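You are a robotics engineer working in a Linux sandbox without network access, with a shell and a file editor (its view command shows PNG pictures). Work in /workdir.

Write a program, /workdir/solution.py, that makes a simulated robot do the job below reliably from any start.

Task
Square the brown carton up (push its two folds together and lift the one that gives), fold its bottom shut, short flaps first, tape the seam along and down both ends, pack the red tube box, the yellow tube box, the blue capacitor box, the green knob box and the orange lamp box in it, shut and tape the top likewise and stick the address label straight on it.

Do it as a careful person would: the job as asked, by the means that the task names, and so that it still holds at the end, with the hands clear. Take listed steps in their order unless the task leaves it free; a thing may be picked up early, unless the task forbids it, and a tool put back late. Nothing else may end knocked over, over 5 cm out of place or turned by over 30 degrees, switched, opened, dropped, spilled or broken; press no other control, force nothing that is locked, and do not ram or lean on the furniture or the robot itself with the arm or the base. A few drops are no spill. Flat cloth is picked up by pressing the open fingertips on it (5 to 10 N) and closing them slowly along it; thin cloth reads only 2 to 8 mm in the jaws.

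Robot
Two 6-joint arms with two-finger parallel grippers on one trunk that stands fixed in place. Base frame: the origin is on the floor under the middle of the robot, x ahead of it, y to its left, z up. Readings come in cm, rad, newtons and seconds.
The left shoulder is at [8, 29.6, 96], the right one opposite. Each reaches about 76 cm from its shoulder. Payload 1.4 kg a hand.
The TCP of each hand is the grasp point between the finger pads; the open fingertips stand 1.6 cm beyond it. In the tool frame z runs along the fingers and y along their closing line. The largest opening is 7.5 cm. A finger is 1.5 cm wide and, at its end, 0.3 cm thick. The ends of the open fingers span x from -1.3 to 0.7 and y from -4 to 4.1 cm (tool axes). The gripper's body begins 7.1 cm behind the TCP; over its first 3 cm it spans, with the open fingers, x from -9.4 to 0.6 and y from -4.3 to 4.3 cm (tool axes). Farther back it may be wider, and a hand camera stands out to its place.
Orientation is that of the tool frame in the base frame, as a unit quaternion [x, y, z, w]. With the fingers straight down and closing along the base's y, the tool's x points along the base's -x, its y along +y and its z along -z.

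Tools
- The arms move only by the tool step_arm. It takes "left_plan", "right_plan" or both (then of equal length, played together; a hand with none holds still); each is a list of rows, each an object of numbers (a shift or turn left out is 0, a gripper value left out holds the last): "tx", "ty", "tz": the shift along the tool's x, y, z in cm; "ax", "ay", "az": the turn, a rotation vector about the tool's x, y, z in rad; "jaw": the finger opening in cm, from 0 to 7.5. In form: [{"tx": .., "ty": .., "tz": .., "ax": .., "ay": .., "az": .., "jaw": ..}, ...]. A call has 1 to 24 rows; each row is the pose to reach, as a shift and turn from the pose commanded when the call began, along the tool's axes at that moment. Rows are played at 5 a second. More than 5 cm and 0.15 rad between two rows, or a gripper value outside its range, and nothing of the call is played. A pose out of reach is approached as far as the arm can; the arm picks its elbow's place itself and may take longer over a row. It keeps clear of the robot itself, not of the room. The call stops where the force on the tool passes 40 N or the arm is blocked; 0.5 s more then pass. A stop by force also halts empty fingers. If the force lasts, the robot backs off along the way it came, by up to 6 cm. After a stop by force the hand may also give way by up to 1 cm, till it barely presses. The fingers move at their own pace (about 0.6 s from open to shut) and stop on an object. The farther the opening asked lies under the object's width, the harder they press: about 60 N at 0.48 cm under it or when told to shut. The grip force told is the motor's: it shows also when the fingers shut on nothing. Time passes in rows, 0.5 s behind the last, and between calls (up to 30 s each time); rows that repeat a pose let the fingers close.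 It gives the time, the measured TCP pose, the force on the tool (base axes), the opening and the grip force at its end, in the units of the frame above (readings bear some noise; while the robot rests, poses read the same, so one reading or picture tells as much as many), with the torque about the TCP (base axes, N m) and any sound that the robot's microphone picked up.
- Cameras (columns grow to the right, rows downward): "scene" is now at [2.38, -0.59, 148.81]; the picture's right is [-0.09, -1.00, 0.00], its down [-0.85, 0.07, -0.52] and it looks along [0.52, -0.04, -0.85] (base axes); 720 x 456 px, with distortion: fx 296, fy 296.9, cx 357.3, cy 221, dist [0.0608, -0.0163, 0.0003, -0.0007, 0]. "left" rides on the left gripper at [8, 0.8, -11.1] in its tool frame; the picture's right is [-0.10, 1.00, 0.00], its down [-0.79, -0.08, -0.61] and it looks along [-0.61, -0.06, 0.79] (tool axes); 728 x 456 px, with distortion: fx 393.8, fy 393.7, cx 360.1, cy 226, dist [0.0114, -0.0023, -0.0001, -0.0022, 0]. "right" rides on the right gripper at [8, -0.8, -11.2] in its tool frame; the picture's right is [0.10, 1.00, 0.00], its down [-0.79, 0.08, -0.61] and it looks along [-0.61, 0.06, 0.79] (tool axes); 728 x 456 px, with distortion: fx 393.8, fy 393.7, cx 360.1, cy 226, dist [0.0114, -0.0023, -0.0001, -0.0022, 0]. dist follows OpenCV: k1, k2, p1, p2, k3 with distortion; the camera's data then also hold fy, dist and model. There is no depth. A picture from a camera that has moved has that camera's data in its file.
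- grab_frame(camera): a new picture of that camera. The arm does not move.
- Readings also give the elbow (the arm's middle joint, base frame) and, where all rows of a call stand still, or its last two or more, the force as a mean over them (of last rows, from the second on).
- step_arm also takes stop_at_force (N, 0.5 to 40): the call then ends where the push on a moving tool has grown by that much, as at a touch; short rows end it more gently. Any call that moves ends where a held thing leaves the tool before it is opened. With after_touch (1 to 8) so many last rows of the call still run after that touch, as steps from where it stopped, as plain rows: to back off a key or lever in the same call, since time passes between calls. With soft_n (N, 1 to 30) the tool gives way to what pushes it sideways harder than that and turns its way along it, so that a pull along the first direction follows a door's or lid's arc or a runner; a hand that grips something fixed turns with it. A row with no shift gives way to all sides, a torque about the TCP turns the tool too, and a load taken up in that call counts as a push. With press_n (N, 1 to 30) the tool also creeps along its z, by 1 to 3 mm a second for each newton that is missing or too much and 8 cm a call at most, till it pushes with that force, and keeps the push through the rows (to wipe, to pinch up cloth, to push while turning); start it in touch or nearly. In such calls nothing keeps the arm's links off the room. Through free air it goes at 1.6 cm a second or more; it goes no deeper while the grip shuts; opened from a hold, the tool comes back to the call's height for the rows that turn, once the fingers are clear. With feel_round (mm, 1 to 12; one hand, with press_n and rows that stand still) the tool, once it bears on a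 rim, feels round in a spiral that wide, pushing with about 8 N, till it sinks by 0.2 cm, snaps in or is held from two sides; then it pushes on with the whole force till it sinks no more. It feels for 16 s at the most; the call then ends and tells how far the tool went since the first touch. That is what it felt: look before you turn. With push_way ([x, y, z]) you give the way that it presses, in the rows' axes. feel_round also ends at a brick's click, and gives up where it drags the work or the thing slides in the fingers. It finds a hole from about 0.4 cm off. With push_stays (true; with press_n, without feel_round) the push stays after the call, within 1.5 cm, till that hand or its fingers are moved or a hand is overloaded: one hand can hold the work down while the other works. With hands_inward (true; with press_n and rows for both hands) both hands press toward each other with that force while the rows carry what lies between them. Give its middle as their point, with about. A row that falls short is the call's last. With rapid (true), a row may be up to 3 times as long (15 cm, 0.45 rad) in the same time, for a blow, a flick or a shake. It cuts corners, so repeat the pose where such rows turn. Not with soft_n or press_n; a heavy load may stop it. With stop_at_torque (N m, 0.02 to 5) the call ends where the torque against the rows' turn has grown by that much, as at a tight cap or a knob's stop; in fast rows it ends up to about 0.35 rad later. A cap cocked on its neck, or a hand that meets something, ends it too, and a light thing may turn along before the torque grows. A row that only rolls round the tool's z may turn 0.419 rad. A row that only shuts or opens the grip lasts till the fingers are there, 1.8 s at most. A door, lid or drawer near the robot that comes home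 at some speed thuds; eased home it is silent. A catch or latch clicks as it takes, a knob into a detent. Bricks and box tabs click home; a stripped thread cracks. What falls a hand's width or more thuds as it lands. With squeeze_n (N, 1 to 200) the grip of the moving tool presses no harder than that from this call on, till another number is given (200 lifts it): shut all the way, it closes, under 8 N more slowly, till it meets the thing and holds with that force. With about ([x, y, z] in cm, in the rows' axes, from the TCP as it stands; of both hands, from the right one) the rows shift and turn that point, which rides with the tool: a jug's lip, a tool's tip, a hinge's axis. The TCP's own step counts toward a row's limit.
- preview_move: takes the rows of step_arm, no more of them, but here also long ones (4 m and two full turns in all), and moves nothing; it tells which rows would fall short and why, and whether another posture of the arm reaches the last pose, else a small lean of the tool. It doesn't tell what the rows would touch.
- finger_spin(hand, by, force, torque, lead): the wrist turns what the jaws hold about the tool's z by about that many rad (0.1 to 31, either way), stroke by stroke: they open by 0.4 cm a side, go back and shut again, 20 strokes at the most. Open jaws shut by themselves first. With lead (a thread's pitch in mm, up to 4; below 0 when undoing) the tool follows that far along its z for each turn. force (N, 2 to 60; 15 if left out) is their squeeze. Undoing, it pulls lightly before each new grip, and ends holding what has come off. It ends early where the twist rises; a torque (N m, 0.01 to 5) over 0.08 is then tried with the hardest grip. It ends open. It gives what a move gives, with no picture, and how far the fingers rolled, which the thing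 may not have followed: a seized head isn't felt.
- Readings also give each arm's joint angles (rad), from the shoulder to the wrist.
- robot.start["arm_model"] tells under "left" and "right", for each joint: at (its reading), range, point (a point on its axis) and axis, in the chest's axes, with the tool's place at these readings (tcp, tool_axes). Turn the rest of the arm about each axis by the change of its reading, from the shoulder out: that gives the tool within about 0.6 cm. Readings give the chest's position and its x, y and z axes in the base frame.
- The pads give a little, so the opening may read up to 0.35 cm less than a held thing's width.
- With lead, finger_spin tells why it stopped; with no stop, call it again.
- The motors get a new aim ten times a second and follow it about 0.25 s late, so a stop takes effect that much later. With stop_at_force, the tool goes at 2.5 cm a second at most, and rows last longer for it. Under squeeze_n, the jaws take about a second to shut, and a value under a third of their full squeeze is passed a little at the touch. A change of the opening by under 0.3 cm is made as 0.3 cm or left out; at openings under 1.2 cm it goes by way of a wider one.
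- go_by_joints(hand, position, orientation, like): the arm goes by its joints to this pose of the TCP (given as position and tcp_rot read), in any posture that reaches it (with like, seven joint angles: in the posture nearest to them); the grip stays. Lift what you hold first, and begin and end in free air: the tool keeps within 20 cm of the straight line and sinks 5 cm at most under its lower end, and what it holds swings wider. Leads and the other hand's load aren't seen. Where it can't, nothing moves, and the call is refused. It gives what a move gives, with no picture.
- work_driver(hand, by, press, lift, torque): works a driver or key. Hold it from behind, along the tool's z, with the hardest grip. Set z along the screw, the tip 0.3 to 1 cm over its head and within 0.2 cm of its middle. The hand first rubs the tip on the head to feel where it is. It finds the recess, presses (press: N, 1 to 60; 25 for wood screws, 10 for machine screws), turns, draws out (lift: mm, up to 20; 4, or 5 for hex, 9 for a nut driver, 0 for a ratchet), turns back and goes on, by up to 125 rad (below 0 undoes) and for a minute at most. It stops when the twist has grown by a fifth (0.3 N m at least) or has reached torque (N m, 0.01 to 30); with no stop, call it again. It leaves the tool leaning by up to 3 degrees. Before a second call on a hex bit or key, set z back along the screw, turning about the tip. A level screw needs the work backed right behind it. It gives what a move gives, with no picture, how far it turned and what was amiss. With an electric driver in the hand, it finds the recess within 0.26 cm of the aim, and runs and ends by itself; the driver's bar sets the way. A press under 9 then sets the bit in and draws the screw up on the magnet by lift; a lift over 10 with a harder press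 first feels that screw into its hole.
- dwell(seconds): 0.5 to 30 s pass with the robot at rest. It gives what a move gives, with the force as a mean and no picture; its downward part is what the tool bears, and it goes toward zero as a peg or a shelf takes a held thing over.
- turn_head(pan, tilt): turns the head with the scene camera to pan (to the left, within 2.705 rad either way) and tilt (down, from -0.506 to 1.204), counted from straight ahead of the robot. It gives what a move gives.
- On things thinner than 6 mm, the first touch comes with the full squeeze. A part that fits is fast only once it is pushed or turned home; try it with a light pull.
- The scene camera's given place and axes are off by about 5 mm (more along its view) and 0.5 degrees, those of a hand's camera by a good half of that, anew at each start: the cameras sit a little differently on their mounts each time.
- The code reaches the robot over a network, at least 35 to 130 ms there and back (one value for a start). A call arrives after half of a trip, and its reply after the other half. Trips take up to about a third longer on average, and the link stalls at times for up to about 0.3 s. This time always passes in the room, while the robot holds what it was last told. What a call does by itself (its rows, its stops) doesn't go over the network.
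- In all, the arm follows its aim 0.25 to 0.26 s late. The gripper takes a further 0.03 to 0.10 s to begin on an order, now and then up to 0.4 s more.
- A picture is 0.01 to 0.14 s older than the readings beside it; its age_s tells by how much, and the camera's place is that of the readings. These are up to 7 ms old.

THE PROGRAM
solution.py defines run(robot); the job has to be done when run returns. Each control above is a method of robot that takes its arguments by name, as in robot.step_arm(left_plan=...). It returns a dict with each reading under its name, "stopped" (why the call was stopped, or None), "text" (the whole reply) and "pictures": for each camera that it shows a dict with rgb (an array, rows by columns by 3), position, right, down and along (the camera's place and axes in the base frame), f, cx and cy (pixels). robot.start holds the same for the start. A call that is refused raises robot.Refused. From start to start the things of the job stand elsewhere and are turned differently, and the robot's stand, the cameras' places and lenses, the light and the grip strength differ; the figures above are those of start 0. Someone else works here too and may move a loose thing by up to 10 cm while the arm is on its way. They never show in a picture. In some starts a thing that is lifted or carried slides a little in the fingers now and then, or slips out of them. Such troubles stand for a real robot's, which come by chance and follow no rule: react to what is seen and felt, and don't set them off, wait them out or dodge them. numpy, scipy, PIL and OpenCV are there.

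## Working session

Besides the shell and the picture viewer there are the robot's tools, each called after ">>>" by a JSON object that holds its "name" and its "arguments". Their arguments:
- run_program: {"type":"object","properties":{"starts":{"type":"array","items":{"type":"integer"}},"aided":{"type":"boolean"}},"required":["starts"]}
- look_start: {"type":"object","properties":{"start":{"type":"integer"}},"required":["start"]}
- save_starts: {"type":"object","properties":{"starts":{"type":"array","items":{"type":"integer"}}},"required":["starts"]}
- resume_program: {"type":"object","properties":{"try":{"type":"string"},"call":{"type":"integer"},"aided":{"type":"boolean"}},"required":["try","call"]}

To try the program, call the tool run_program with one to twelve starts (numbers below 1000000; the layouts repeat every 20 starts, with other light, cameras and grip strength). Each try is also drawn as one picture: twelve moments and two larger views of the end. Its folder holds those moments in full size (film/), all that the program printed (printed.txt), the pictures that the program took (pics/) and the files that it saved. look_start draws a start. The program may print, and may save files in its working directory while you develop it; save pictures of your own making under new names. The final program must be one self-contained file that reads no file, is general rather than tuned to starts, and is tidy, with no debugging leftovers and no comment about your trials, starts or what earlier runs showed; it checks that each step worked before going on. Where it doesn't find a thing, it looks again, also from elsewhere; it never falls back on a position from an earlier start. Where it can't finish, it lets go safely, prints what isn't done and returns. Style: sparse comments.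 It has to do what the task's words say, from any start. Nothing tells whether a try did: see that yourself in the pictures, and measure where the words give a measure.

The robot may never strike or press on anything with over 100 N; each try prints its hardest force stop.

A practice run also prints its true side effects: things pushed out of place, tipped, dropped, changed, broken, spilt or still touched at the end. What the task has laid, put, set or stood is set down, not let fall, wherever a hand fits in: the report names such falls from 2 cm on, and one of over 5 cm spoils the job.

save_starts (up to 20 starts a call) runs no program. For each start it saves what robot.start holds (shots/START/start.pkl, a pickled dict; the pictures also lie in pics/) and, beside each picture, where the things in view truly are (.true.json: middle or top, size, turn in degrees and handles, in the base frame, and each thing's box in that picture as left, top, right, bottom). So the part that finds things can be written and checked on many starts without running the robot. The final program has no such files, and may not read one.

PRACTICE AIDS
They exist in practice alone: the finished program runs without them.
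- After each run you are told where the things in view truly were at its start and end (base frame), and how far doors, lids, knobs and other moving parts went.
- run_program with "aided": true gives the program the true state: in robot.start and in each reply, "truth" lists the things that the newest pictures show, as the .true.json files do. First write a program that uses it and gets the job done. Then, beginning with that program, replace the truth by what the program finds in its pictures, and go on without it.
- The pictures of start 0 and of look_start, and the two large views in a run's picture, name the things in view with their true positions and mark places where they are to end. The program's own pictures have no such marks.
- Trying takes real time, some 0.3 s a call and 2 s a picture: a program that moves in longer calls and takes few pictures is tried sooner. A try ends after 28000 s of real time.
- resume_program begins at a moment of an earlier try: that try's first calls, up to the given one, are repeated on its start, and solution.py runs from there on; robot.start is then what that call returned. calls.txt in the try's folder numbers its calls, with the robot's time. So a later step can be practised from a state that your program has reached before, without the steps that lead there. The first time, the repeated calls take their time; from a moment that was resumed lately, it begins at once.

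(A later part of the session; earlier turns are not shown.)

View /workdir/tmp/a.png

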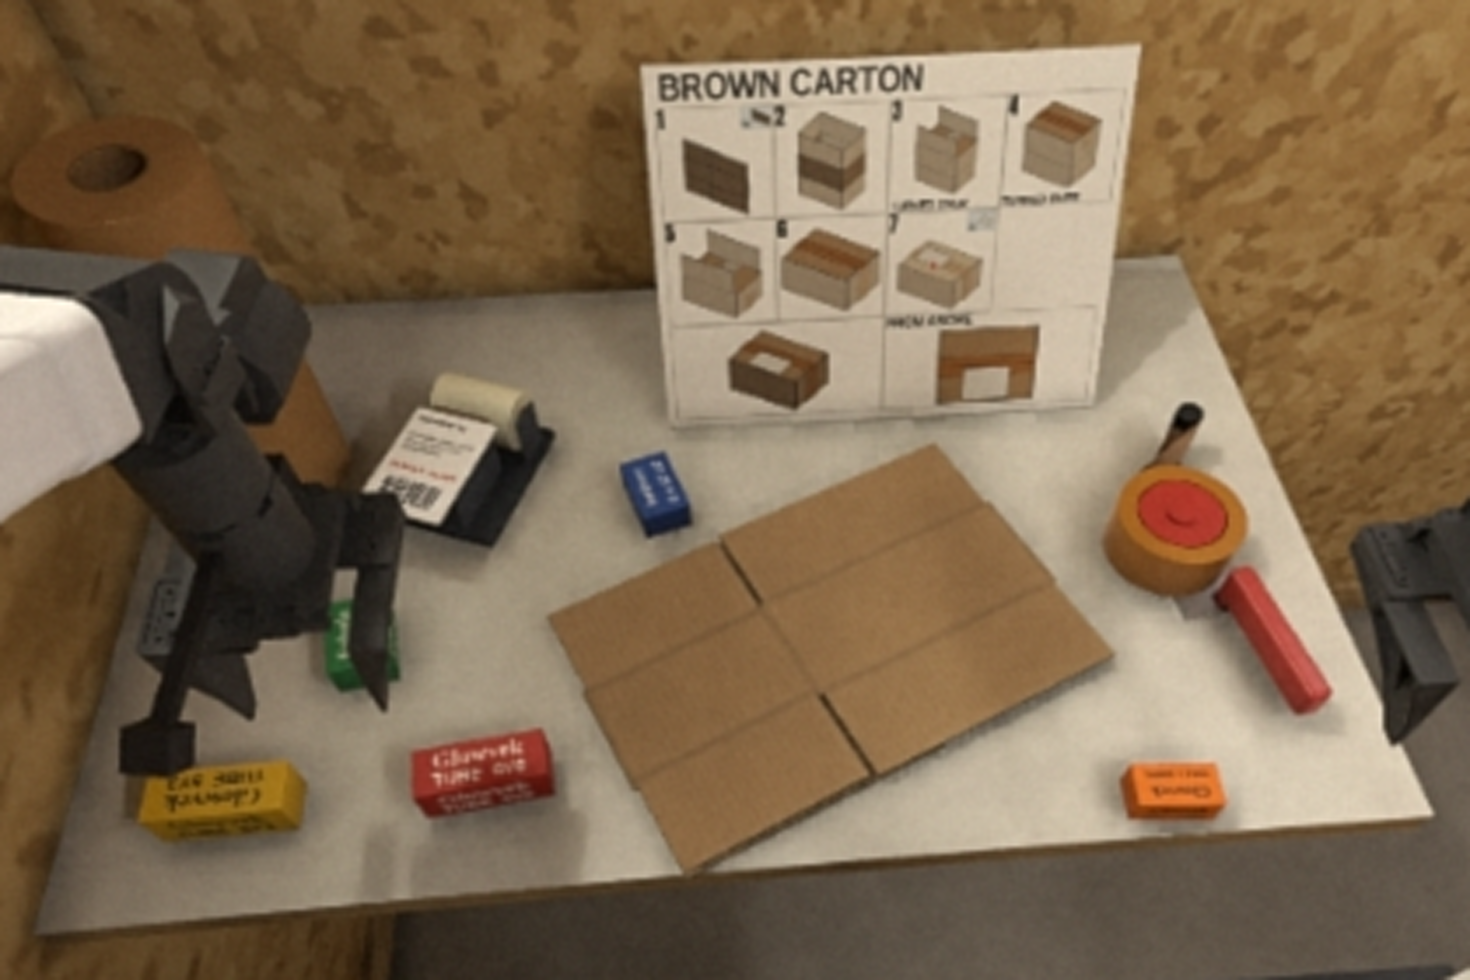

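View /workdir/tmp/m0.png

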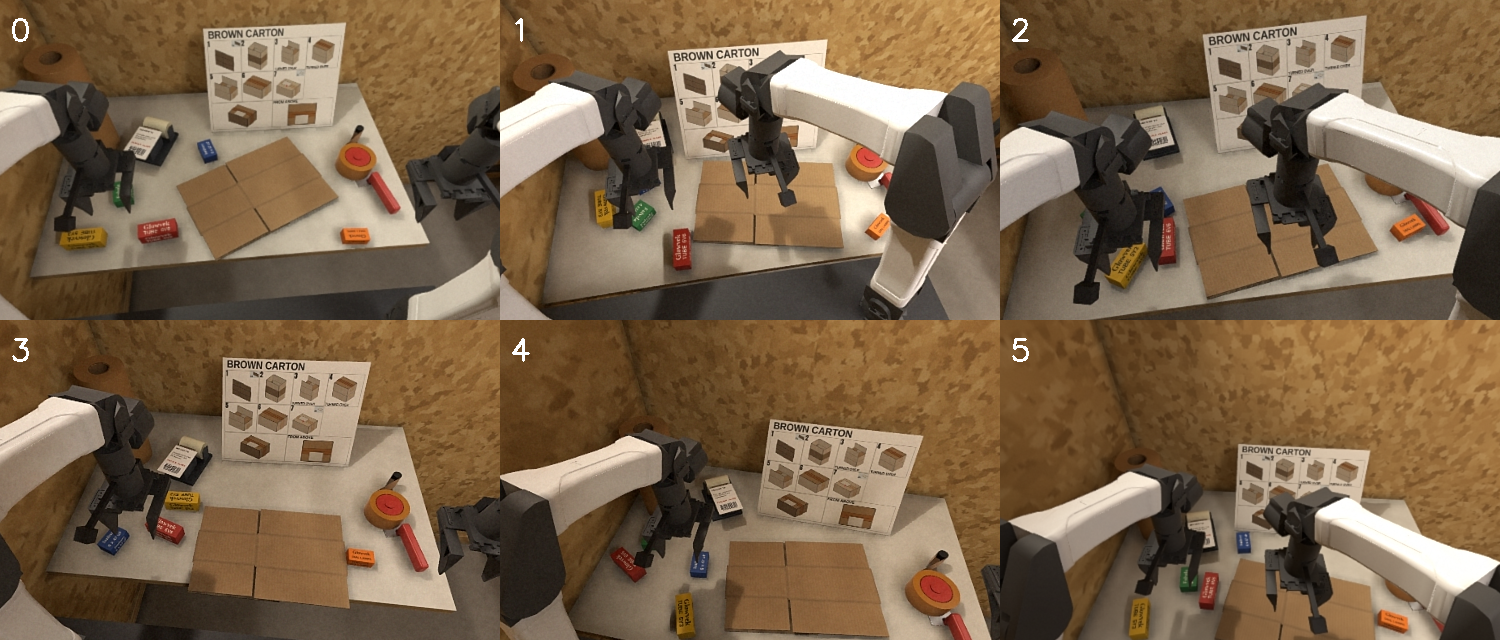

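View /workdir/tmp/m6.png

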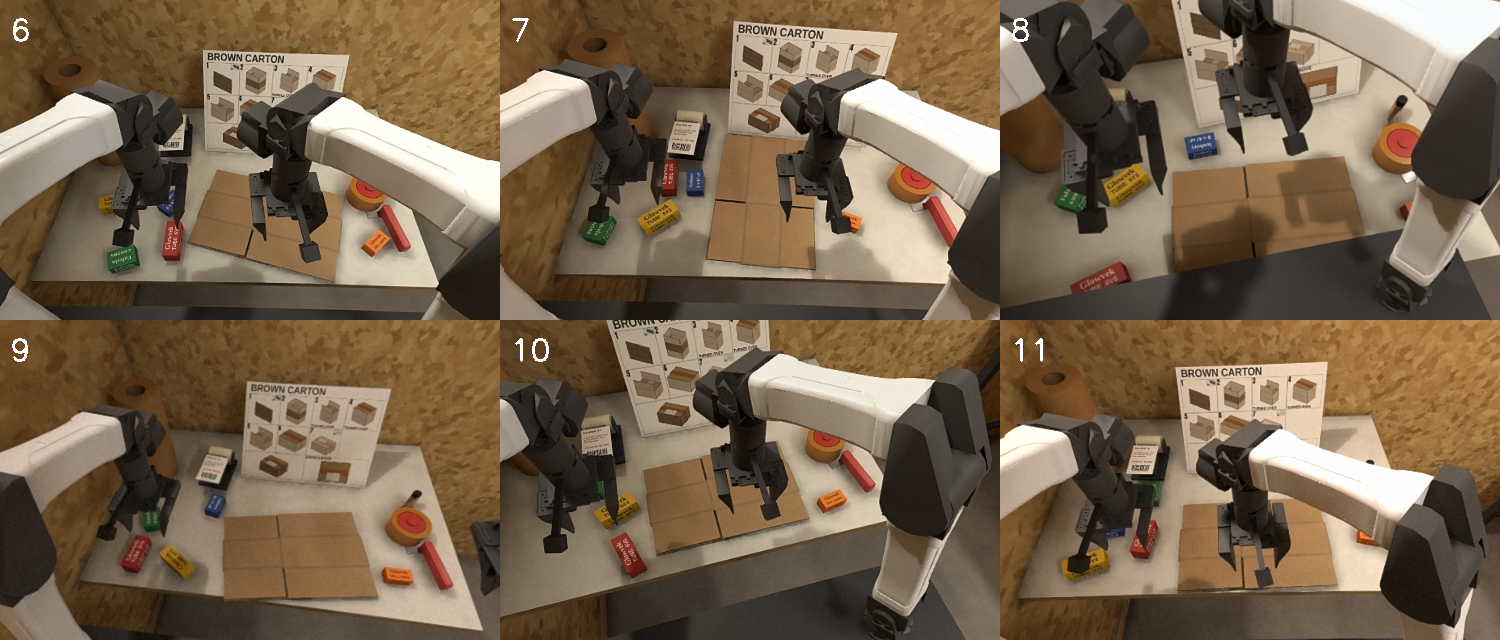

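View /workdir/tmp/m12.png

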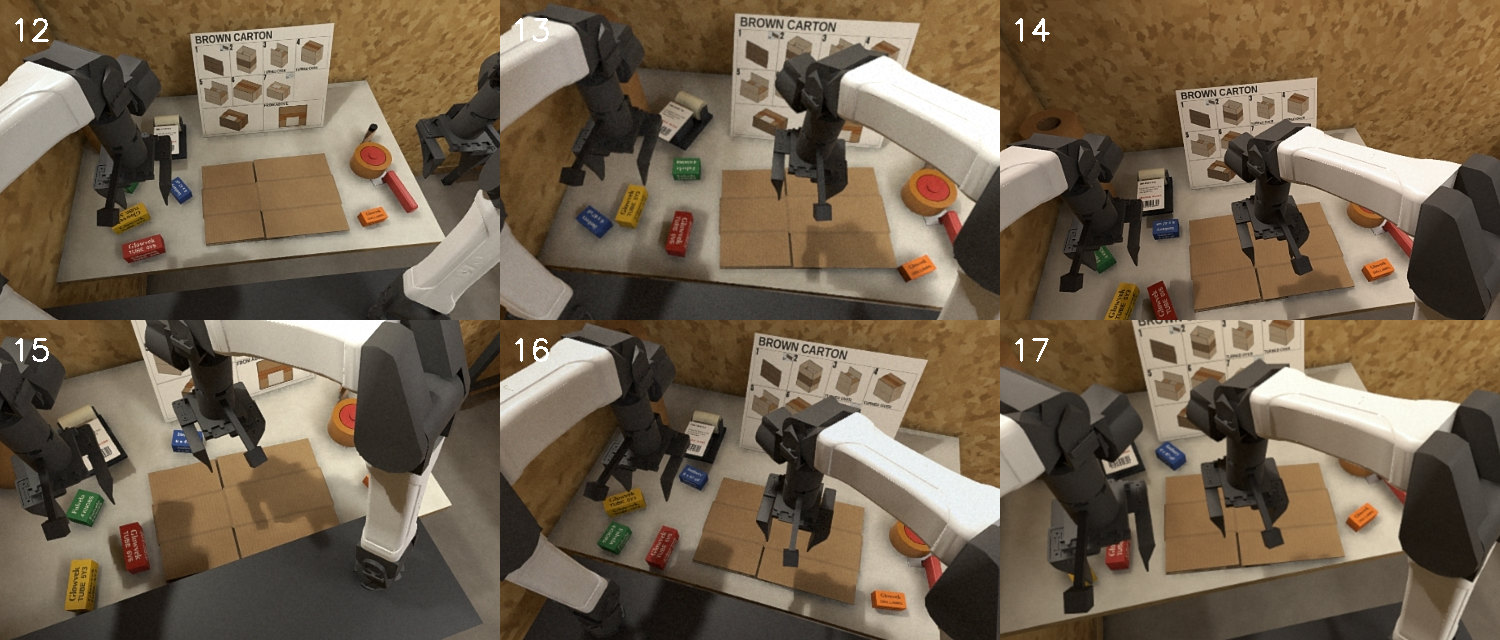

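```bash
cd /workdir; python3 -c "
import json,pickle,numpy as np
T={}
for i in range(20):
    d={}
    for c in ['scene','left','right']:
        for t in json.load(open(f'shots/{i}/pics/000_{c}.true.json'))['things']:
            d[t['name']]=t
    T[i]=d
names=sorted({n for d in T.values() for n in d})
print(names)
for n in ['brown carton','brown carton inside','red tape gun','address label','red tube box','yellow tube box','blue capacitor box','green knob box','orange lamp box']:
    print(n)
    for i in range(20):
        t=T[i].get(n)
        if t: print('  ',i,t.get('centre',t.get('top')),t['size'],t['yaw'],t.get('foot_top_z'),t.get('handles',''))
for i in range(20):
    s=pickle.load(open(f'shots/{i}/start.pkl','rb'))
    print(i,s['chest position'],s['head pan, tilt'],s['pictures']['scene']['position'],s['pictures']['scene']['f'],s['pictures']['left']['f'],s['pictures']['scene']['rgb'].shape,s['pictures']['left']['rgb'].shape,s['left_position'],s['right_position'])
"
```

```text
['address label', 'blue capacitor box', 'brown carton', 'brown carton back bottom flap', 'brown carton back top flap', 'brown carton back wall', 'brown carton front bottom flap', 'brown carton front top flap', 'brown carton inside', 'brown carton left bottom flap', 'brown carton left top flap', 'brown carton left wall', 'brown carton right bottom flap', 'brown carton right top flap', 'brown carton right wall', 'green knob box', 'orange lamp box', 'red tape gun', 'red tube box', 'yellow tube box']
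brown carton
   0 [46.7, -2.5, 74.2] [24.0, 10.1, 0.4] -66.0 [74.0, 74.3] 
   1 [41.3, -6.8, 74.2] [24.0, 10.1, 0.4] -101.0 [74.0, 74.3] 
   2 [46.0, -6.7, 74.2] [24.0, 10.1, 0.4] -81.0 [74.0, 74.3] 
   3 [41.1, 4.6, 74.2] [24.0, 10.1, 0.4] -90.0 [74.0, 74.3] 
   4 [42.2, 0.0, 74.2] [24.0, 10.1, 0.4] -80.0 [74.0, 74.3] 
   5 [42.5, -5.5, 74.2] [24.0, 10.1, 0.4] -101.0 [74.0, 74.3] 
   6 [45.8, 0.7, 74.2] [24.0, 10.1, 0.4] -105.0 [74.0, 74.3] 
   7 [39.8, -6.1, 74.2] [24.0, 10.1, 0.4] -4.0 [74.0, 74.3] 
   8 [27.7, -4.7, 74.2] [24.0, 10.1, 0.4] -96.0 [74.0, 74.3] 
   9 [44.0, -0.7, 74.2] [24.0, 10.1, 0.4] -81.0 [74.0, 74.3] 
   10 [49.0, -0.7, 74.2] [24.0, 10.1, 0.4] -90.0 [74.0, 74.3] 
   11 [44.1, 3.9, 74.2] [24.0, 10.1, 0.4] -89.0 [74.0, 74.3] 
   12 [44.0, -5.7, 74.2] [24.0, 10.1, 0.4] -90.0 [74.0, 74.3] 
   13 [37.8, -2.9, 74.2] [24.0, 10.1, 0.4] -84.0 [74.0, 74.3] 
   14 [44.0, -5.7, 74.2] [24.0, 10.1, 0.4] -90.0 [74.0, 74.3] 
   15 [31.9, -5.7, 74.2] [24.0, 10.1, 0.4] -96.0 [74.0, 74.3] 
   16 [39.0, 9.3, 74.2] [24.0, 10.1, 0.4] -90.0 [74.0, 74.3] 
   17 [47.6, -5.8, 74.2] [24.0, 10.1, 0.4] -96.0 [74.0, 74.3] 
   18 [49.3, 1.7, 74.2] [24.0, 10.1, 0.4] -90.0 [74.0, 74.3] 
   19 [51.4, 0.6, 74.2] [24.0, 10.1, 0.4] -106.0 [74.0, 74.3] 
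brown carton inside
   0 [42.7, -4.2, 82.8] [22.8, 15.8] -66.0 None 
   1 [36.9, -5.9, 82.8] [22.8, 15.8] -101.0 None 
   2 [41.6, -7.4, 82.8] [22.8, 15.8] -81.0 None 
   3 [36.6, 4.6, 82.8] [22.8, 15.8] -90.0 None 
   4 [37.8, -0.8, 82.8] [22.8, 15.8] -80.0 None 
   5 [38.1, -4.6, 82.8] [22.8, 15.8] -101.0 None 
   6 [41.5, 1.9, 82.8] [22.8, 15.8] -105.0 None 
   7 [39.5, -10.6, 82.8] [22.8, 15.8] -4.0 None 
   8 [23.3, -4.2, 82.8] [22.8, 15.8] -96.0 None 
   9 [39.6, -1.3, 82.8] [22.8, 15.8] -81.0 None 
   10 [44.5, -0.7, 82.8] [22.8, 15.8] -90.0 None 
   11 [39.6, 3.8, 82.8] [22.8, 15.8] -89.0 None 
   12 [39.5, -5.7, 82.8] [22.8, 15.8] -90.0 None 
   13 [33.3, -3.4, 82.8] [22.8, 15.8] -84.0 None 
   14 [39.5, -5.7, 82.8] [22.8, 15.8] -90.0 None 
   15 [27.4, -5.2, 82.8] [22.8, 15.8] -96.0 None 
   16 [34.5, 9.3, 82.8] [22.8, 15.8] -90.0 None 
   17 [43.1, -5.3, 82.8] [22.8, 15.8] -96.0 None 
   18 [44.8, 1.7, 82.8] [22.8, 15.8] -90.0 None 
   19 [47.1, 1.9, 82.8] [22.8, 15.8] -106.0 None 
red tape gun
   0 [53.4, -43.3, 76.9] [30.7, 12.5, 5.8] 10.0 [74.0, 79.8] [[44.5, -46.6, 76.9]]
   3 [53.4, -38.3, 76.9] [30.7, 12.5, 5.8] 10.0 [74.0, 79.8] [[44.5, -41.6, 76.9]]
   4 [43.4, -43.3, 76.9] [30.7, 12.5, 5.8] 10.0 [74.0, 79.8] [[34.5, -46.6, 76.9]]
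   9 [53.4, -43.3, 76.9] [30.7, 12.5, 5.8] 10.0 [74.0, 79.8] [[44.5, -46.6, 76.9]]
   12 [48.4, -48.3, 76.9] [30.7, 12.5, 5.8] 10.0 [74.0, 79.8] [[39.5, -51.6, 76.9]]
   19 [53.4, -38.3, 76.9] [30.7, 12.5, 5.8] 10.0 [74.0, 79.8] [[44.5, -41.6, 76.9]]
address label
   0 [66.3, 22.7, 81.5] [7.6, 11.4, 0.0] -113.0 [81.4, 81.6] 
   1 [62.4, 16.6, 81.5] [7.6, 11.4, 0.0] -81.0 [81.4, 81.6] 
   2 [75.3, 12.4, 81.5] [7.6, 11.4, 0.0] -79.0 [81.4, 81.6] 
   3 [65.6, 25.6, 81.5] [7.6, 11.4, 0.0] -108.0 [81.4, 81.6] 
   4 [64.6, 17.5, 81.5] [7.6, 11.4, 0.0] -59.0 [81.4, 81.6] 
   5 [61.7, 16.6, 81.5] [7.6, 11.4, 0.0] -75.0 [81.4, 81.6] 
   6 [69.3, 23.1, 81.5] [7.6, 11.4, 0.0] -86.0 [81.4, 81.6] 
   7 [62.3, 16.4, 81.5] [7.6, 11.4, 0.0] -95.0 [81.4, 81.6] 
   8 [52.5, 18.1, 81.5] [7.6, 11.4, 0.0] -98.0 [81.4, 81.6] 
   9 [69.5, 18.6, 81.5] [7.6, 11.4, 0.0] -98.0 [81.4, 81.6] 
   10 [68.5, 20.8, 81.5] [7.6, 11.4, 0.0] -90.0 [81.4, 81.6] 
   11 [69.2, 28.0, 81.5] [7.6, 11.4, 0.0] -92.0 [81.4, 81.6] 
   12 [63.5, 15.8, 81.5] [7.6, 11.4, 0.0] -90.0 [81.4, 81.6] 
   13 [59.5, 25.1, 81.5] [7.6, 11.4, 0.0] -115.0 [81.4, 81.6] 
   14 [63.5, 15.8, 81.5] [7.6, 11.4, 0.0] -90.0 [81.4, 81.6] 
   15 [53.4, 13.5, 81.5] [7.6, 11.4, 0.0] -76.0 [81.4, 81.6] 
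   16 [58.5, 30.8, 81.5] [7.6, 11.4, 0.0] -90.0 [81.4, 81.6] 
   17 [66.6, 14.7, 81.5] [7.6, 11.4, 0.0] -78.0 [81.4, 81.6] 
   18 [68.5, 20.8, 81.5] [7.6, 11.4, 0.0] -90.0 [81.4, 81.6] 
   19 [68.3, 29.6, 81.5] [7.6, 11.4, 0.0] -89.0 [81.4, 81.6] 
red tube box
   0 [38.9, 17.9, 76.0] [4.0, 10.0, 4.0] -174.0 [74.0, 78.0] 
   1 [28.0, 10.0, 76.0] [4.0, 10.0, 4.0] -92.0 [74.0, 78.0] 
   2 [45.2, 11.1, 76.0] [4.0, 10.0, 4.0] -90.0 [74.0, 78.0] 
   3 [44.5, 25.8, 76.0] [4.0, 10.0, 4.0] 160.0 [74.0, 78.0] 
   4 [38.9, 40.1, 76.0] [4.0, 10.0, 4.0] -30.0 [74.0, 78.0] 
   5 [44.7, 11.7, 76.0] [4.0, 10.0, 4.0] -92.0 [74.0, 78.0] 
   6 [35.5, 19.1, 76.0] [4.0, 10.0, 4.0] -89.0 [74.0, 78.0] 
   7 [52.2, 20.2, 76.0] [4.0, 10.0, 4.0] -85.0 [74.0, 78.0] 
   8 [19.4, 22.0, 76.0] [4.0, 10.0, 4.0] -164.0 [74.0, 78.0] 
   9 [38.7, 35.5, 76.0] [4.0, 10.0, 4.0] -96.0 [74.0, 78.0] 
   10 [36.5, 17.1, 76.0] [4.0, 10.0, 4.0] -71.0 [74.0, 78.0] 
   11 [44.9, 25.3, 76.0] [4.0, 10.0, 4.0] -99.0 [74.0, 78.0] 
   12 [30.8, 22.3, 76.0] [4.0, 10.0, 4.0] -169.0 [74.0, 78.0] 
   13 [30.0, 17.6, 76.0] [4.0, 10.0, 4.0] 88.0 [74.0, 78.0] 
   14 [32.7, 13.3, 76.0] [4.0, 10.0, 4.0] -71.0 [74.0, 78.0] 
   15 [28.7, 11.5, 76.0] [4.0, 10.0, 4.0] 86.0 [74.0, 78.0] 
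   16 [26.3, 29.0, 76.0] [4.0, 10.0, 4.0] -93.0 [74.0, 78.0] 
   17 [43.7, 16.7, 76.0] [4.0, 10.0, 4.0] -96.0 [74.0, 78.0] 
   18 [34.5, 21.2, 76.0] [4.0, 10.0, 4.0] 175.0 [74.0, 78.0] 
   19 [40.7, 24.1, 76.0] [4.0, 10.0, 4.0] -102.0 [74.0, 78.0] 
yellow tube box
   0 [38.3, 37.1, 76.0] [4.0, 10.0, 4.0] 0.0 [74.0, 78.0] 
   1 [43.1, 30.4, 76.0] [4.0, 10.0, 4.0] 98.0 [74.0, 78.0] 
   2 [40.9, 19.6, 76.0] [4.0, 10.0, 4.0] -120.0 [74.0, 78.0] 
   3 [54.7, 22.9, 76.0] [4.0, 10.0, 4.0] 2.0 [74.0, 78.0] 
   4 [27.9, 19.7, 76.0] [4.0, 10.0, 4.0] 112.0 [74.0, 78.0] 
   5 [35.1, 29.2, 76.0] [4.0, 10.0, 4.0] 103.0 [74.0, 78.0] 
   6 [47.4, 36.8, 76.0] [4.0, 10.0, 4.0] -165.0 [74.0, 78.0] 
   7 [39.6, 21.1, 76.0] [4.0, 10.0, 4.0] -142.0 [74.0, 78.0] 
   8 [40.4, 16.0, 76.0] [4.0, 10.0, 4.0] -150.0 [74.0, 78.0] 
   9 [37.4, 23.4, 76.0] [4.0, 10.0, 4.0] -35.0 [74.0, 78.0] 
   10 [49.8, 18.7, 76.0] [4.0, 10.0, 4.0] -156.0 [74.0, 78.0] 
   11 [37.7, 38.9, 76.0] [4.0, 10.0, 4.0] -160.0 [74.0, 78.0] 
   12 [40.3, 26.8, 76.0] [4.0, 10.0, 4.0] 24.0 [74.0, 78.0] 
   13 [35.9, 30.7, 76.0] [4.0, 10.0, 4.0] -95.0 [74.0, 78.0] 
   14 [33.9, 22.8, 76.0] [4.0, 10.0, 4.0] -108.0 [74.0, 78.0] 
   15 [24.4, 23.5, 76.0] [4.0, 10.0, 4.0] -107.0 [74.0, 78.0] 
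   16 [35.8, 44.0, 76.0] [4.0, 10.0, 4.0] -143.0 [74.0, 78.0] 
   17 [41.2, 25.8, 76.0] [4.0, 10.0, 4.0] 115.0 [74.0, 78.0] 
   18 [45.1, 29.9, 76.0] [4.0, 10.0, 4.0] 66.0 [74.0, 78.0] 
   19 [42.7, 33.8, 76.0] [4.0, 10.0, 4.0] 138.0 [74.0, 78.0] 
blue capacitor box
   0 [66.4, 3.7, 75.5] [4.5, 7.0, 3.0] -73.0 [74.0, 77.0] 
   1 [50.7, 19.7, 75.5] [4.5, 7.0, 3.0] 27.0 [74.0, 77.0] 
   2 [56.6, 12.5, 75.5] [4.5, 7.0, 3.0] 115.0 [74.0, 77.0] 
   3 [40.0, 39.2, 75.5] [4.5, 7.0, 3.0] -111.0 [74.0, 77.0] 
   4 [43.2, 20.3, 75.5] [4.5, 7.0, 3.0] -82.0 [74.0, 77.0] 
   5 [63.8, 2.7, 75.5] [4.5, 7.0, 3.0] -81.0 [74.0, 77.0] 
   6 [47.9, 21.6, 75.5] [4.5, 7.0, 3.0] -124.0 [74.0, 77.0] 
   7 [51.1, 12.8, 75.5] [4.5, 7.0, 3.0] -87.0 [74.0, 77.0] 
   8 [47.4, -2.1, 75.5] [4.5, 7.0, 3.0] 1.0 [74.0, 77.0] 
   9 [58.9, 16.3, 75.5] [4.5, 7.0, 3.0] 76.0 [74.0, 77.0] 
   10 [56.7, 34.2, 75.5] [4.5, 7.0, 3.0] 75.0 [74.0, 77.0] 
   11 [48.9, 35.4, 75.5] [4.5, 7.0, 3.0] -172.0 [74.0, 77.0] 
   12 [48.5, 13.0, 75.5] [4.5, 7.0, 3.0] -57.0 [74.0, 77.0] 
   13 [31.1, 38.9, 75.5] [4.5, 7.0, 3.0] -30.0 [74.0, 77.0] 
   14 [54.8, 12.5, 75.5] [4.5, 7.0, 3.0] -1.0 [74.0, 77.0] 
   15 [51.3, -7.0, 75.5] [4.5, 7.0, 3.0] 157.0 [74.0, 77.0] 
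   16 [49.3, 29.0, 75.5] [4.5, 7.0, 3.0] 168.0 [74.0, 77.0] 
   17 [68.1, 2.2, 75.5] [4.5, 7.0, 3.0] 126.0 [74.0, 77.0] 
   18 [69.2, 3.3, 75.5] [4.5, 7.0, 3.0] -178.0 [74.0, 77.0] 
   19 [54.5, 23.5, 75.5] [4.5, 7.0, 3.0] 2.0 [74.0, 77.0] 
green knob box
   0 [52.2, 28.8, 75.6] [5.0, 7.0, 3.2] -81.0 [74.0, 77.2] 
   1 [39.7, 21.2, 75.6] [5.0, 7.0, 3.2] 49.0 [74.0, 77.2] 
   2 [54.2, 26.8, 75.6] [5.0, 7.0, 3.2] -38.0 [74.0, 77.2] 
   3 [54.8, 40.3, 75.6] [5.0, 7.0, 3.2] 112.0 [74.0, 77.2] 
   4 [49.2, 37.0, 75.6] [5.0, 7.0, 3.2] -79.0 [74.0, 77.2] 
   5 [48.4, 18.5, 75.6] [5.0, 7.0, 3.2] -82.0 [74.0, 77.2] 
   6 [30.3, 31.7, 75.6] [5.0, 7.0, 3.2] 20.0 [74.0, 77.2] 
   7 [36.3, 35.8, 75.6] [5.0, 7.0, 3.2] 76.0 [74.0, 77.2] 
   8 [40.2, 27.1, 75.6] [5.0, 7.0, 3.2] -119.0 [74.0, 77.2] 
   9 [51.2, 34.8, 75.6] [5.0, 7.0, 3.2] -71.0 [74.0, 77.2] 
   10 [59.4, 24.4, 75.6] [5.0, 7.0, 3.2] -100.0 [74.0, 77.2] 
   11 [60.5, 25.9, 75.6] [5.0, 7.0, 3.2] -89.0 [74.0, 77.2] 
   12 [53.4, 29.7, 75.6] [5.0, 7.0, 3.2] 155.0 [74.0, 77.2] 
   13 [48.5, 19.4, 75.6] [5.0, 7.0, 3.2] 7.0 [74.0, 77.2] 
   14 [48.7, 29.9, 75.6] [5.0, 7.0, 3.2] -57.0 [74.0, 77.2] 
   15 [41.8, 19.9, 75.6] [5.0, 7.0, 3.2] -126.0 [74.0, 77.2] 
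   16 [25.6, 42.0, 75.6] [5.0, 7.0, 3.2] 84.0 [74.0, 77.2] 
   17 [57.1, 22.5, 75.6] [5.0, 7.0, 3.2] -30.0 [74.0, 77.2] 
   18 [44.0, 21.6, 75.6] [5.0, 7.0, 3.2] 80.0 [74.0, 77.2] 
   19 [56.0, 37.4, 75.6] [5.0, 7.0, 3.2] -30.0 [74.0, 77.2] 
orange lamp box
   0 [32.9, -35.0, 75.5] [3.5, 6.5, 3.0] -4.0 [74.0, 77.0] 
   1 [26.7, -43.4, 75.5] [3.5, 6.5, 3.0] -143.0 [74.0, 77.0] 
   2 [41.5, -45.8, 75.5] [3.5, 6.5, 3.0] -160.0 [74.0, 77.0] 
   3 [41.2, -28.0, 75.5] [3.5, 6.5, 3.0] 177.0 [74.0, 77.0] 
   4 [28.5, -38.6, 75.5] [3.5, 6.5, 3.0] 166.0 [74.0, 77.0] 
   5 [39.8, -39.3, 75.5] [3.5, 6.5, 3.0] 164.0 [74.0, 77.0] 
   6 [36.0, -36.1, 75.5] [3.5, 6.5, 3.0] -138.0 [74.0, 77.0] 
   7 [40.0, -27.8, 75.5] [3.5, 6.5, 3.0] 156.0 [74.0, 77.0] 
   8 [22.1, -46.2, 75.5] [3.5, 6.5, 3.0] -176.0 [74.0, 77.0] 
   9 [41.0, -36.7, 75.5] [3.5, 6.5, 3.0] -180.0 [74.0, 77.0] 
   10 [38.5, -36.7, 75.5] [3.5, 6.5, 3.0] -170.0 [74.0, 77.0] 
   11 [44.5, -36.5, 75.5] [3.5, 6.5, 3.0] 166.0 [74.0, 77.0] 
   12 [33.5, -41.7, 75.5] [3.5, 6.5, 3.0] -170.0 [74.0, 77.0] 
   13 [27.5, -36.8, 75.5] [3.5, 6.5, 3.0] -152.0 [74.0, 77.0] 
   14 [33.5, -41.7, 75.5] [3.5, 6.5, 3.0] -170.0 [74.0, 77.0] 
   15 [26.5, -46.9, 75.5] [3.5, 6.5, 3.0] -166.0 [74.0, 77.0] 
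   16 [28.5, -26.7, 75.5] [3.5, 6.5, 3.0] -170.0 [74.0, 77.0] 
   17 [39.5, -40.2, 75.5] [3.5, 6.5, 3.0] -154.0 [74.0, 77.0] 
   18 [38.5, -36.7, 75.5] [3.5, 6.5, 3.0] -170.0 [74.0, 77.0] 
   19 [39.3, -36.2, 75.5] [3.5, 6.5, 3.0] -174.0 [74.0, 77.0] 
0 [0.01, -0.01, 96.02] [-0.086, 1.023] [  2.38  -0.59 148.81] 296.0 393.8 (456, 720, 3) (456, 728, 3) [34.96, 23.55, 95.62] [27.67, -43.68, 95.4]
1 [0.0, 0.0, 96.03] [-0.145, 1.082] [  1.93  -0.96 148.42] 282.8 393.8 (456, 720, 3) (456, 728, 3) [30.82, 12.63, 95.74] [31.42, -11.15, 95.68]
2 [-0.0, 0.01, 95.99] [-0.12, 0.962] [  2.75  -0.88 149.26] 355.4 393.8 (456, 720, 3) (456, 728, 3) [30.21, 13.86, 95.69] [30.66, -12.92, 95.65]
3 [-0.01, -0.0, 96.0] [0.096, 1.0] [  2.52   0.68 148.97] 301.4 393.8 (456, 720, 3) (456, 728, 3) [31.03, 24.41, 97.67] [29.79, -39.59, 95.36]
4 [-0.0, 0.0, 96.0] [0.204, 0.897] [  3.03   1.58 149.74] 294.3 393.8 (456, 720, 3) (456, 728, 3) [33.68, 20.47, 95.63] [28.81, -41.67, 98.14]
5 [0.0, -0.01, 96.0] [0.075, 0.813] [  3.63   0.63 150.42] 277.5 393.8 (456, 720, 3) (456, 728, 3) [35.5, 17.09, 95.62] [31.68, -9.55, 95.68]
6 [-0.0, -0.01, 96.0] [0.016, 1.004] [2.5400e+00 1.1000e-01 1.4895e+02] 286.4 393.8 (456, 720, 3) (456, 728, 3) [28.95, 16.98, 98.48] [26.38, -7.47, 99.95]
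7 [-0.0, -0.0, 95.99] [0.023, 1.042] [  2.28   0.15 148.69] 312.1 393.8 (456, 720, 3) (456, 728, 3) [33.73, 20.9, 95.74] [30.68, -12.63, 95.82]
8 [0.01, -0.0, 95.99] [-0.199, 1.159] [  1.32  -1.2  147.93] 350.7 393.8 (456, 720, 3) (456, 728, 3) [25.41, 9.45, 101.54] [30.94, -12.07, 99.53]
9 [-0.01, -0.0, 95.97] [0.131, 0.963] [  2.73   0.96 149.24] 288.2 393.8 (456, 720, 3) (456, 728, 3) [35.43, 26.26, 95.63] [28.47, -42.58, 100.23]
10 [-0.0, -0.01, 96.0] [-0.248, 1.087] [  1.76  -1.61 148.38] 314.8 393.8 (456, 720, 3) (456, 728, 3) [35.04, 18.35, 95.58] [31.32, -11.43, 95.73]
11 [-0.01, 0.02, 95.99] [-0.014, 1.002] [ 2.5500e+00 -1.0000e-01  1.4897e+02] 304.6 393.8 (456, 720, 3) (456, 728, 3) [32.37, 22.38, 95.63] [27.12, -1.73, 95.93]
12 [0.0, -0.01, 96.01] [-0.113, 1.049] [  2.18  -0.77 148.63] 280.6 393.8 (456, 720, 3) (456, 728, 3) [29.95, 14.93, 101.99] [34.01, -49.96, 95.59]
13 [-0.01, -0.01, 96.02] [0.113, 1.073] [  2.03   0.76 148.47] 326.4 393.8 (456, 720, 3) (456, 728, 3) [31.21, 24.66, 98.07] [32.18, -8.51, 95.65]
14 [0.0, 0.0, 96.0] [-0.157, 0.897] [  3.09  -1.21 149.74] 301.3 393.8 (456, 720, 3) (456, 728, 3) [34.7, 18.84, 95.6] [31.02, -11.55, 95.7]
15 [0.0, 0.0, 96.0] [-0.346, 1.187] [  0.88  -1.97 147.76] 340.0 393.8 (456, 720, 3) (456, 728, 3) [30.34, 13.51, 95.74] [31.26, -11.17, 95.73]
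16 [0.01, 0.01, 96.0] [0.288, 1.082] [  1.73   1.87 148.42] 310.7 393.8 (456, 720, 3) (456, 728, 3) [28.32, 27.58, 99.74] [27.03, 0.22, 95.7]
17 [0.01, -0.0, 96.01] [-0.213, 1.035] [  2.16  -1.46 148.73] 354.6 393.8 (456, 720, 3) (456, 728, 3) [25.33, 10.33, 101.67] [31.65, -9.99, 95.67]
18 [0.01, -0.0, 96.01] [0.035, 0.969] [  2.76   0.26 149.2 ] 340.1 393.8 (456, 720, 3) (456, 728, 3) [34.2, 19.59, 95.74] [32.11, -8.26, 95.84]
19 [-0.0, -0.01, 96.01] [-0.061, 0.99] [  2.61  -0.43 149.06] 338.6 393.8 (456, 720, 3) (456, 728, 3) [32.04, 23.33, 101.67] [29.09, -41.61, 95.39]
```

```bash
cd /workdir; python3 -c "
import json,pickle,numpy as np
for i in [10,12,14,18,3,7]:
    d={}
    for c in ['scene','left','right']:
        for t in json.load(open(f'shots/{i}/pics/000_{c}.true.json'))['things']:
            d[t['name']]=t
    print('----',i)
    for n,t in d.items():
        if 'carton' in n: print({k:v for k,v in t.items() if k not in('box','moves')})
"
```

```text
---- 10
{'name': 'brown carton', 'centre': [49.0, -0.7, 74.2], 'size': [24.0, 10.1, 0.4], 'yaw': -90.0, 'tilt': 0, 'foot_top_z': [74.0, 74.3]}
{'name': 'brown carton inside', 'top': [44.5, -0.7, 82.8], 'size': [22.8, 15.8], 'yaw': -90.0}
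{'name': 'brown carton back bottom flap', 'centre': [39.6, -17.7, 75.2], 'handles': [[36.1, -21.6, 75.2]], 'axis': [0.0, -1.0, 0.0], 'pivot': [43.9, -17.7, 75.2], 'now': 0.0, 'shut_open': [90.0, 0.0]}
{'name': 'brown carton front bottom flap', 'centre': [39.6, -0.7, 74.2], 'handles': [[36.1, 3.2, 74.2]], 'axis': [0.0, 1.0, 0.0], 'pivot': [43.9, -0.7, 74.2], 'now': 0.0, 'shut_open': [90.0, 0.0]}
{'name': 'brown carton left bottom flap', 'centre': [40.0, 2.8, 74.9], 'handles': [[36.5, 0.1, 75.0]], 'axis': [0.0, -1.0, 0.03], 'pivot': [44.3, 2.8, 74.9], 'now': 0.0, 'shut_open': [90.0, 0.0]}
{'name': 'brown carton back wall', 'centre': [49.0, -17.7, 75.2], 'axis': [-1.0, 0.0, 0.0], 'pivot': [49.0, -29.7, 75.0], 'now': 178.0, 'shut_open': [90.0, 0.0]}
{'name': 'brown carton left wall', 'centre': [49.0, 2.8, 74.9], 'axis': [-1.0, 0.0, 0.0], 'pivot': [49.0, -5.7, 75.0], 'now': 2.0, 'shut_open': [90.0, 0.0]}
{'name': 'brown carton back top flap', 'centre': [58.4, -17.7, 75.2], 'handles': [[61.9, -17.7, 75.2]], 'axis': [0.0, 1.0, 0.0], 'pivot': [54.1, -17.7, 75.2], 'now': 0.0, 'shut_open': [90.0, 0.0]}
{'name': 'brown carton left top flap', 'centre': [58.0, 2.8, 74.9], 'handles': [[61.5, 2.8, 74.9]], 'axis': [0.0, 1.0, -0.03], 'pivot': [53.7, 2.8, 74.9], 'now': 0.0, 'shut_open': [90.0, 0.0]}
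{'name': 'brown carton front top flap', 'centre': [58.4, -0.7, 74.2], 'handles': [[61.9, -0.7, 74.2]], 'axis': [0.0, -1.0, 0.0], 'pivot': [54.1, -0.7, 74.2], 'now': 0.0, 'shut_open': [90.0, 0.0]}
---- 12
{'name': 'brown carton', 'centre': [44.0, -5.7, 74.2], 'size': [24.0, 10.1, 0.4], 'yaw': -90.0, 'tilt': 0, 'foot_top_z': [74.0, 74.3]}
{'name': 'brown carton inside', 'top': [39.5, -5.7, 82.8], 'size': [22.8, 15.8], 'yaw': -90.0}
{'name': 'brown carton right bottom flap', 'centre': [35.0, -26.2, 74.5], 'handles': [[31.5, -23.5, 74.4]], 'axis': [0.0, 1.0, -0.03], 'pivot': [39.3, -26.2, 74.5], 'now': -0.0, 'shut_open': [90.0, 0.0]}
{'name': 'brown carton left bottom flap', 'centre': [35.0, -2.2, 74.9], 'handles': [[31.5, -4.9, 75.0]], 'axis': [0.0, -1.0, 0.03], 'pivot': [39.3, -2.2, 74.9], 'now': 0.0, 'shut_open': [90.0, 0.0]}
{'name': 'brown carton right wall', 'centre': [44.0, -26.2, 74.5], 'axis': [-1.0, 0.0, 0.0], 'pivot': [44.0, -17.7, 74.3], 'now': 2.0, 'shut_open': [90.0, 0.0]}
{'name': 'brown carton back bottom flap', 'centre': [34.6, -22.7, 75.2], 'handles': [[31.1, -26.6, 75.2]], 'axis': [0.0, -1.0, 0.0], 'pivot': [38.9, -22.7, 75.2], 'now': 0.0, 'shut_open': [90.0, 0.0]}
{'name': 'brown carton front bottom flap', 'centre': [34.6, -5.7, 74.2], 'handles': [[31.1, -1.8, 74.2]], 'axis': [0.0, 1.0, 0.0], 'pivot': [38.9, -5.7, 74.2], 'now': 0.0, 'shut_open': [90.0, 0.0]}
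{'name': 'brown carton left wall', 'centre': [44.0, -2.2, 74.9], 'axis': [-1.0, 0.0, 0.0], 'pivot': [44.0, -10.7, 75.0], 'now': 2.0, 'shut_open': [90.0, 0.0]}
{'name': 'brown carton back wall', 'centre': [44.0, -22.7, 75.2], 'axis': [-1.0, 0.0, 0.0], 'pivot': [44.0, -34.7, 75.0], 'now': 178.0, 'shut_open': [90.0, 0.0]}
---- 14
{'name': 'brown carton', 'centre': [44.0, -5.7, 74.2], 'size': [24.0, 10.1, 0.4], 'yaw': -90.0, 'tilt': 0, 'foot_top_z': [74.0, 74.3]}
{'name': 'brown carton inside', 'top': [39.5, -5.7, 82.8], 'size': [22.8, 15.8], 'yaw': -90.0}
{'name': 'brown carton front bottom flap', 'centre': [34.6, -5.7, 74.2], 'handles': [[31.1, -1.8, 74.2]], 'axis': [0.0, 1.0, 0.0], 'pivot': [38.9, -5.7, 74.2], 'now': 0.0, 'shut_open': [90.0, 0.0]}
{'name': 'brown carton left bottom flap', 'centre': [35.0, -2.2, 74.9], 'handles': [[31.5, -4.9, 75.0]], 'axis': [0.0, -1.0, 0.03], 'pivot': [39.3, -2.2, 74.9], 'now': 0.0, 'shut_open': [90.0, 0.0]}
{'name': 'brown carton back bottom flap', 'centre': [34.6, -22.7, 75.2], 'handles': [[31.1, -26.6, 75.2]], 'axis': [0.0, -1.0, 0.0], 'pivot': [38.9, -22.7, 75.2], 'now': 0.0, 'shut_open': [90.0, 0.0]}
{'name': 'brown carton left wall', 'centre': [44.0, -2.2, 74.9], 'axis': [-1.0, 0.0, 0.0], 'pivot': [44.0, -10.7, 75.0], 'now': 2.0, 'shut_open': [90.0, 0.0]}
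{'name': 'brown carton back wall', 'centre': [44.0, -22.7, 75.2], 'axis': [-1.0, 0.0, 0.0], 'pivot': [44.0, -34.7, 75.0], 'now': 178.0, 'shut_open': [90.0, 0.0]}
{'name': 'brown carton front top flap', 'centre': [53.4, -5.7, 74.2], 'handles': [[56.9, -5.7, 74.2]], 'axis': [0.0, -1.0, 0.0], 'pivot': [49.1, -5.7, 74.2], 'now': 0.0, 'shut_open': [90.0, 0.0]}
{'name': 'brown carton left top flap', 'centre': [53.0, -2.2, 74.9], 'handles': [[56.5, -2.2, 74.9]], 'axis': [0.0, 1.0, -0.03], 'pivot': [48.7, -2.2, 74.9], 'now': 0.0, 'shut_open': [90.0, 0.0]}
{'name': 'brown carton back top flap', 'centre': [53.4, -22.7, 75.2], 'handles': [[56.9, -22.7, 75.2]], 'axis': [0.0, 1.0, 0.0], 'pivot': [49.1, -22.7, 75.2], 'now': 0.0, 'shut_open': [90.0, 0.0]}
---- 18
{'name': 'brown carton', 'centre': [49.3, 1.7, 74.2], 'size': [24.0, 10.1, 0.4], 'yaw': -90.0, 'tilt': 0, 'foot_top_z': [74.0, 74.3]}
{'name': 'brown carton inside', 'top': [44.8, 1.7, 82.8], 'size': [22.8, 15.8], 'yaw': -90.0}
{'name': 'brown carton back bottom flap', 'centre': [39.9, -15.3, 75.2], 'handles': [[36.4, -19.2, 75.2]], 'axis': [0.0, -1.0, 0.0], 'pivot': [44.2, -15.3, 75.2], 'now': 0.0, 'shut_open': [90.0, 0.0]}
{'name': 'brown carton front bottom flap', 'centre': [39.9, 1.7, 74.2], 'handles': [[36.4, 5.6, 74.2]], 'axis': [0.0, 1.0, 0.0], 'pivot': [44.2, 1.7, 74.2], 'now': 0.0, 'shut_open': [90.0, 0.0]}
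{'name': 'brown carton left bottom flap', 'centre': [40.3, 5.2, 74.9], 'handles': [[36.8, 2.5, 75.0]], 'axis': [0.0, -1.0, 0.03], 'pivot': [44.6, 5.2, 74.9], 'now': 0.0, 'shut_open': [90.0, 0.0]}
{'name': 'brown carton back wall', 'centre': [49.3, -15.3, 75.2], 'axis': [-1.0, 0.0, 0.0], 'pivot': [49.3, -27.3, 75.0], 'now': 178.0, 'shut_open': [90.0, 0.0]}
{'name': 'brown carton left wall', 'centre': [49.3, 5.2, 74.9], 'axis': [-1.0, 0.0, 0.0], 'pivot': [49.3, -3.3, 75.0], 'now': 2.0, 'shut_open': [90.0, 0.0]}
{'name': 'brown carton back top flap', 'centre': [58.7, -15.3, 75.2], 'handles': [[62.2, -15.3, 75.2]], 'axis': [0.0, 1.0, 0.0], 'pivot': [54.4, -15.3, 75.2], 'now': 0.0, 'shut_open': [90.0, 0.0]}
{'name': 'brown carton left top flap', 'centre': [58.3, 5.2, 74.9], 'handles': [[61.8, 5.2, 74.9]], 'axis': [0.0, 1.0, -0.03], 'pivot': [54.0, 5.2, 74.9], 'now': 0.0, 'shut_open': [90.0, 0.0]}
{'name': 'brown carton front top flap', 'centre': [58.7, 1.7, 74.2], 'handles': [[62.2, 1.7, 74.2]], 'axis': [0.0, -1.0, 0.0], 'pivot': [54.4, 1.7, 74.2], 'now': 0.0, 'shut_open': [90.0, 0.0]}
---- 3
{'name': 'brown carton', 'centre': [41.1, 4.6, 74.2], 'size': [24.0, 10.1, 0.4], 'yaw': -90.0, 'tilt': 0, 'foot_top_z': [74.0, 74.3]}
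{'name': 'brown carton inside', 'top': [36.6, 4.6, 82.8], 'size': [22.8, 15.8], 'yaw': -90.0}
{'name': 'brown carton left bottom flap', 'centre': [32.1, 8.1, 74.9], 'handles': [[28.6, 5.4, 75.0]], 'axis': [-0.01, -1.0, 0.03], 'pivot': [36.4, 8.1, 74.9], 'now': 0.0, 'shut_open': [90.0, 0.0]}
{'name': 'brown carton left wall', 'centre': [41.1, 8.1, 74.9], 'axis': [-1.0, 0.01, 0.0], 'pivot': [41.0, -0.4, 75.0], 'now': 2.0, 'shut_open': [90.0, 0.0]}
{'name': 'brown carton front bottom flap', 'centre': [31.7, 4.6, 74.2], 'handles': [[28.3, 8.5, 74.2]], 'axis': [0.01, 1.0, 0.0], 'pivot': [36.0, 4.6, 74.2], 'now': 0.0, 'shut_open': [90.0, 0.0]}
{'name': 'brown carton right bottom flap', 'centre': [31.9, -15.9, 74.5], 'handles': [[28.5, -13.1, 74.4]], 'axis': [0.01, 1.0, -0.03], 'pivot': [36.3, -15.9, 74.5], 'now': -0.0, 'shut_open': [90.0, 0.0]}
{'name': 'brown carton right wall', 'centre': [40.9, -16.0, 74.5], 'axis': [-1.0, 0.01, 0.0], 'pivot': [41.0, -7.4, 74.3], 'now': 2.0, 'shut_open': [90.0, 0.0]}
{'name': 'brown carton back bottom flap', 'centre': [31.6, -12.4, 75.2], 'handles': [[28.1, -16.2, 75.2]], 'axis': [-0.01, -1.0, 0.0], 'pivot': [35.9, -12.4, 75.2], 'now': 0.0, 'shut_open': [90.0, 0.0]}
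{'name': 'brown carton left top flap', 'centre': [50.1, 8.0, 74.9], 'handles': [[53.6, 8.0, 74.9]], 'axis': [0.01, 1.0, -0.03], 'pivot': [45.8, 8.0, 74.9], 'now': 0.0, 'shut_open': [90.0, 0.0]}
---- 7
{'name': 'brown carton', 'centre': [39.8, -6.1, 74.2], 'size': [24.0, 10.1, 0.4], 'yaw': -4.0, 'tilt': 0, 'foot_top_z': [74.0, 74.3]}
{'name': 'brown carton inside', 'top': [39.5, -10.6, 82.8], 'size': [22.8, 15.8], 'yaw': -4.0}
{'name': 'brown carton left bottom flap', 'centre': [35.6, -14.8, 74.9], 'handles': [[38.1, -18.5, 75.0]], 'axis': [1.0, -0.08, 0.03], 'pivot': [36.0, -10.5, 74.9], 'now': 0.0, 'shut_open': [90.0, 0.0]}
{'name': 'brown carton left wall', 'centre': [36.3, -5.9, 74.9], 'axis': [-0.08, -1.0, 0.0], 'pivot': [44.8, -6.5, 75.0], 'now': 2.0, 'shut_open': [90.0, 0.0]}
{'name': 'brown carton front bottom flap', 'centre': [39.1, -15.5, 74.2], 'handles': [[34.9, -18.7, 74.2]], 'axis': [-1.0, 0.08, 0.0], 'pivot': [39.4, -11.2, 74.2], 'now': 0.0, 'shut_open': [90.0, 0.0]}
{'name': 'brown carton left top flap', 'centre': [37.0, 3.1, 74.9], 'handles': [[37.3, 6.6, 74.9]], 'axis': [-1.0, 0.08, -0.03], 'pivot': [36.7, -1.2, 74.9], 'now': 0.0, 'shut_open': [90.0, 0.0]}
{'name': 'brown carton front top flap', 'centre': [40.5, 3.2, 74.2], 'handles': [[40.8, 6.7, 74.2]], 'axis': [1.0, -0.08, 0.0], 'pivot': [40.2, -1.1, 74.2], 'now': 0.0, 'shut_open': [90.0, 0.0]}
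{'name': 'brown carton back bottom flap', 'centre': [56.0, -16.8, 75.2], 'handles': [[59.7, -20.6, 75.2]], 'axis': [1.0, -0.08, 0.0], 'pivot': [56.4, -12.5, 75.2], 'now': 0.0, 'shut_open': [90.0, 0.0]}
{'name': 'brown carton back wall', 'centre': [56.8, -7.4, 75.2], 'axis': [-0.08, -1.0, 0.0], 'pivot': [68.7, -8.4, 75.0], 'now': 178.0, 'shut_open': [90.0, 0.0]}
{'name': 'brown carton back top flap', 'centre': [57.5, 1.9, 75.2], 'handles': [[57.7, 5.4, 75.2]], 'axis': [-1.0, 0.08, 0.0], 'pivot': [57.1, -2.4, 75.2], 'now': 0.0, 'shut_open': [90.0, 0.0]}
```

>>> {"name": "look_start", "arguments": {"start": 12}}

```text
time_s: 0.0
left_position: [29.95, 14.93, 101.99]
left_tcp_rot: [0.003, 1.0, -0.008, 0.0]
left_contact_force: [0.1, 0.4, -0.3]
left_moment: [-0.02, 0.01, 0.02]
left_grip_width: 7.49
left_finger_force: 0.0
left_joint angles: [0.482, 0.19, 0.0, 1.457, 1.485, 1.557, 0.476]
left_elbow: [12.19, 26.7, 121.9]
right_position: [34.01, -49.96, 95.59]
right_tcp_rot: [0.007, 1.0, -0.009, 0.003]
right_contact_force: [0.2, -1.4, -0.1]
right_moment: [-0.05, 0.0, 0.01]
right_grip_width: 7.49
right_finger_force: 0.2
right_joint angles: [-0.548, 0.41, 0.0, 1.422, 1.293, 1.581, -0.534]
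right_elbow: [16.69, -36.49, 120.24]
chest position: [0.0, -0.01, 96.01]
chest axes: [[1.0, -0.0004, 0.0], [0.0004, 1.0, 0.0], [0.0, 0.0, 1.0]]
head pan, tilt: [-0.113, 1.049]
pictures: runs/002_start12/pics/000_scene.png, runs/002_start12/pics/000_right.png, runs/002_start12/pics/000_left.png
```

View /workdir/runs/002_start12/pics/000_scene.png

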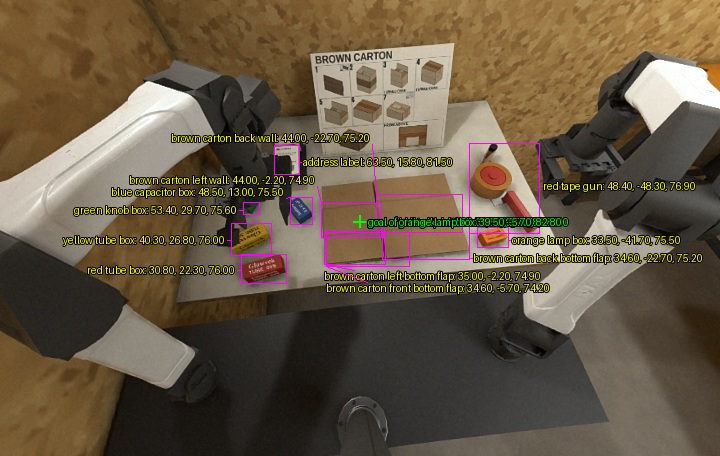

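```bash
cd /workdir; python3 -c "
import pickle, numpy as np, cv2
ims=[]
for i in [2,17,13,18,19,10]:
    s=pickle.load(open(f'shots/{i}/start.pkl','rb'))
    ims.append(s['pictures']['right']['rgb'][:, :, ::-1])
cv2.imwrite('tmp/a.png',np.vstack([np.hstack(ims[:2]),np.hstack(ims[2:4]),np.hstack(ims[4:])]))
s=pickle.load(open(f'shots/19/start.pkl','rb'))
im=s['pictures']['scene']['rgb'][:, :, ::-1]
cv2.imwrite('tmp/b.png',cv2.resize(im[0:330,140:600],None,fx=3.2,fy=3.2,interpolation=cv2.INTER_CUBIC))
"
```

```text
(no output)
```

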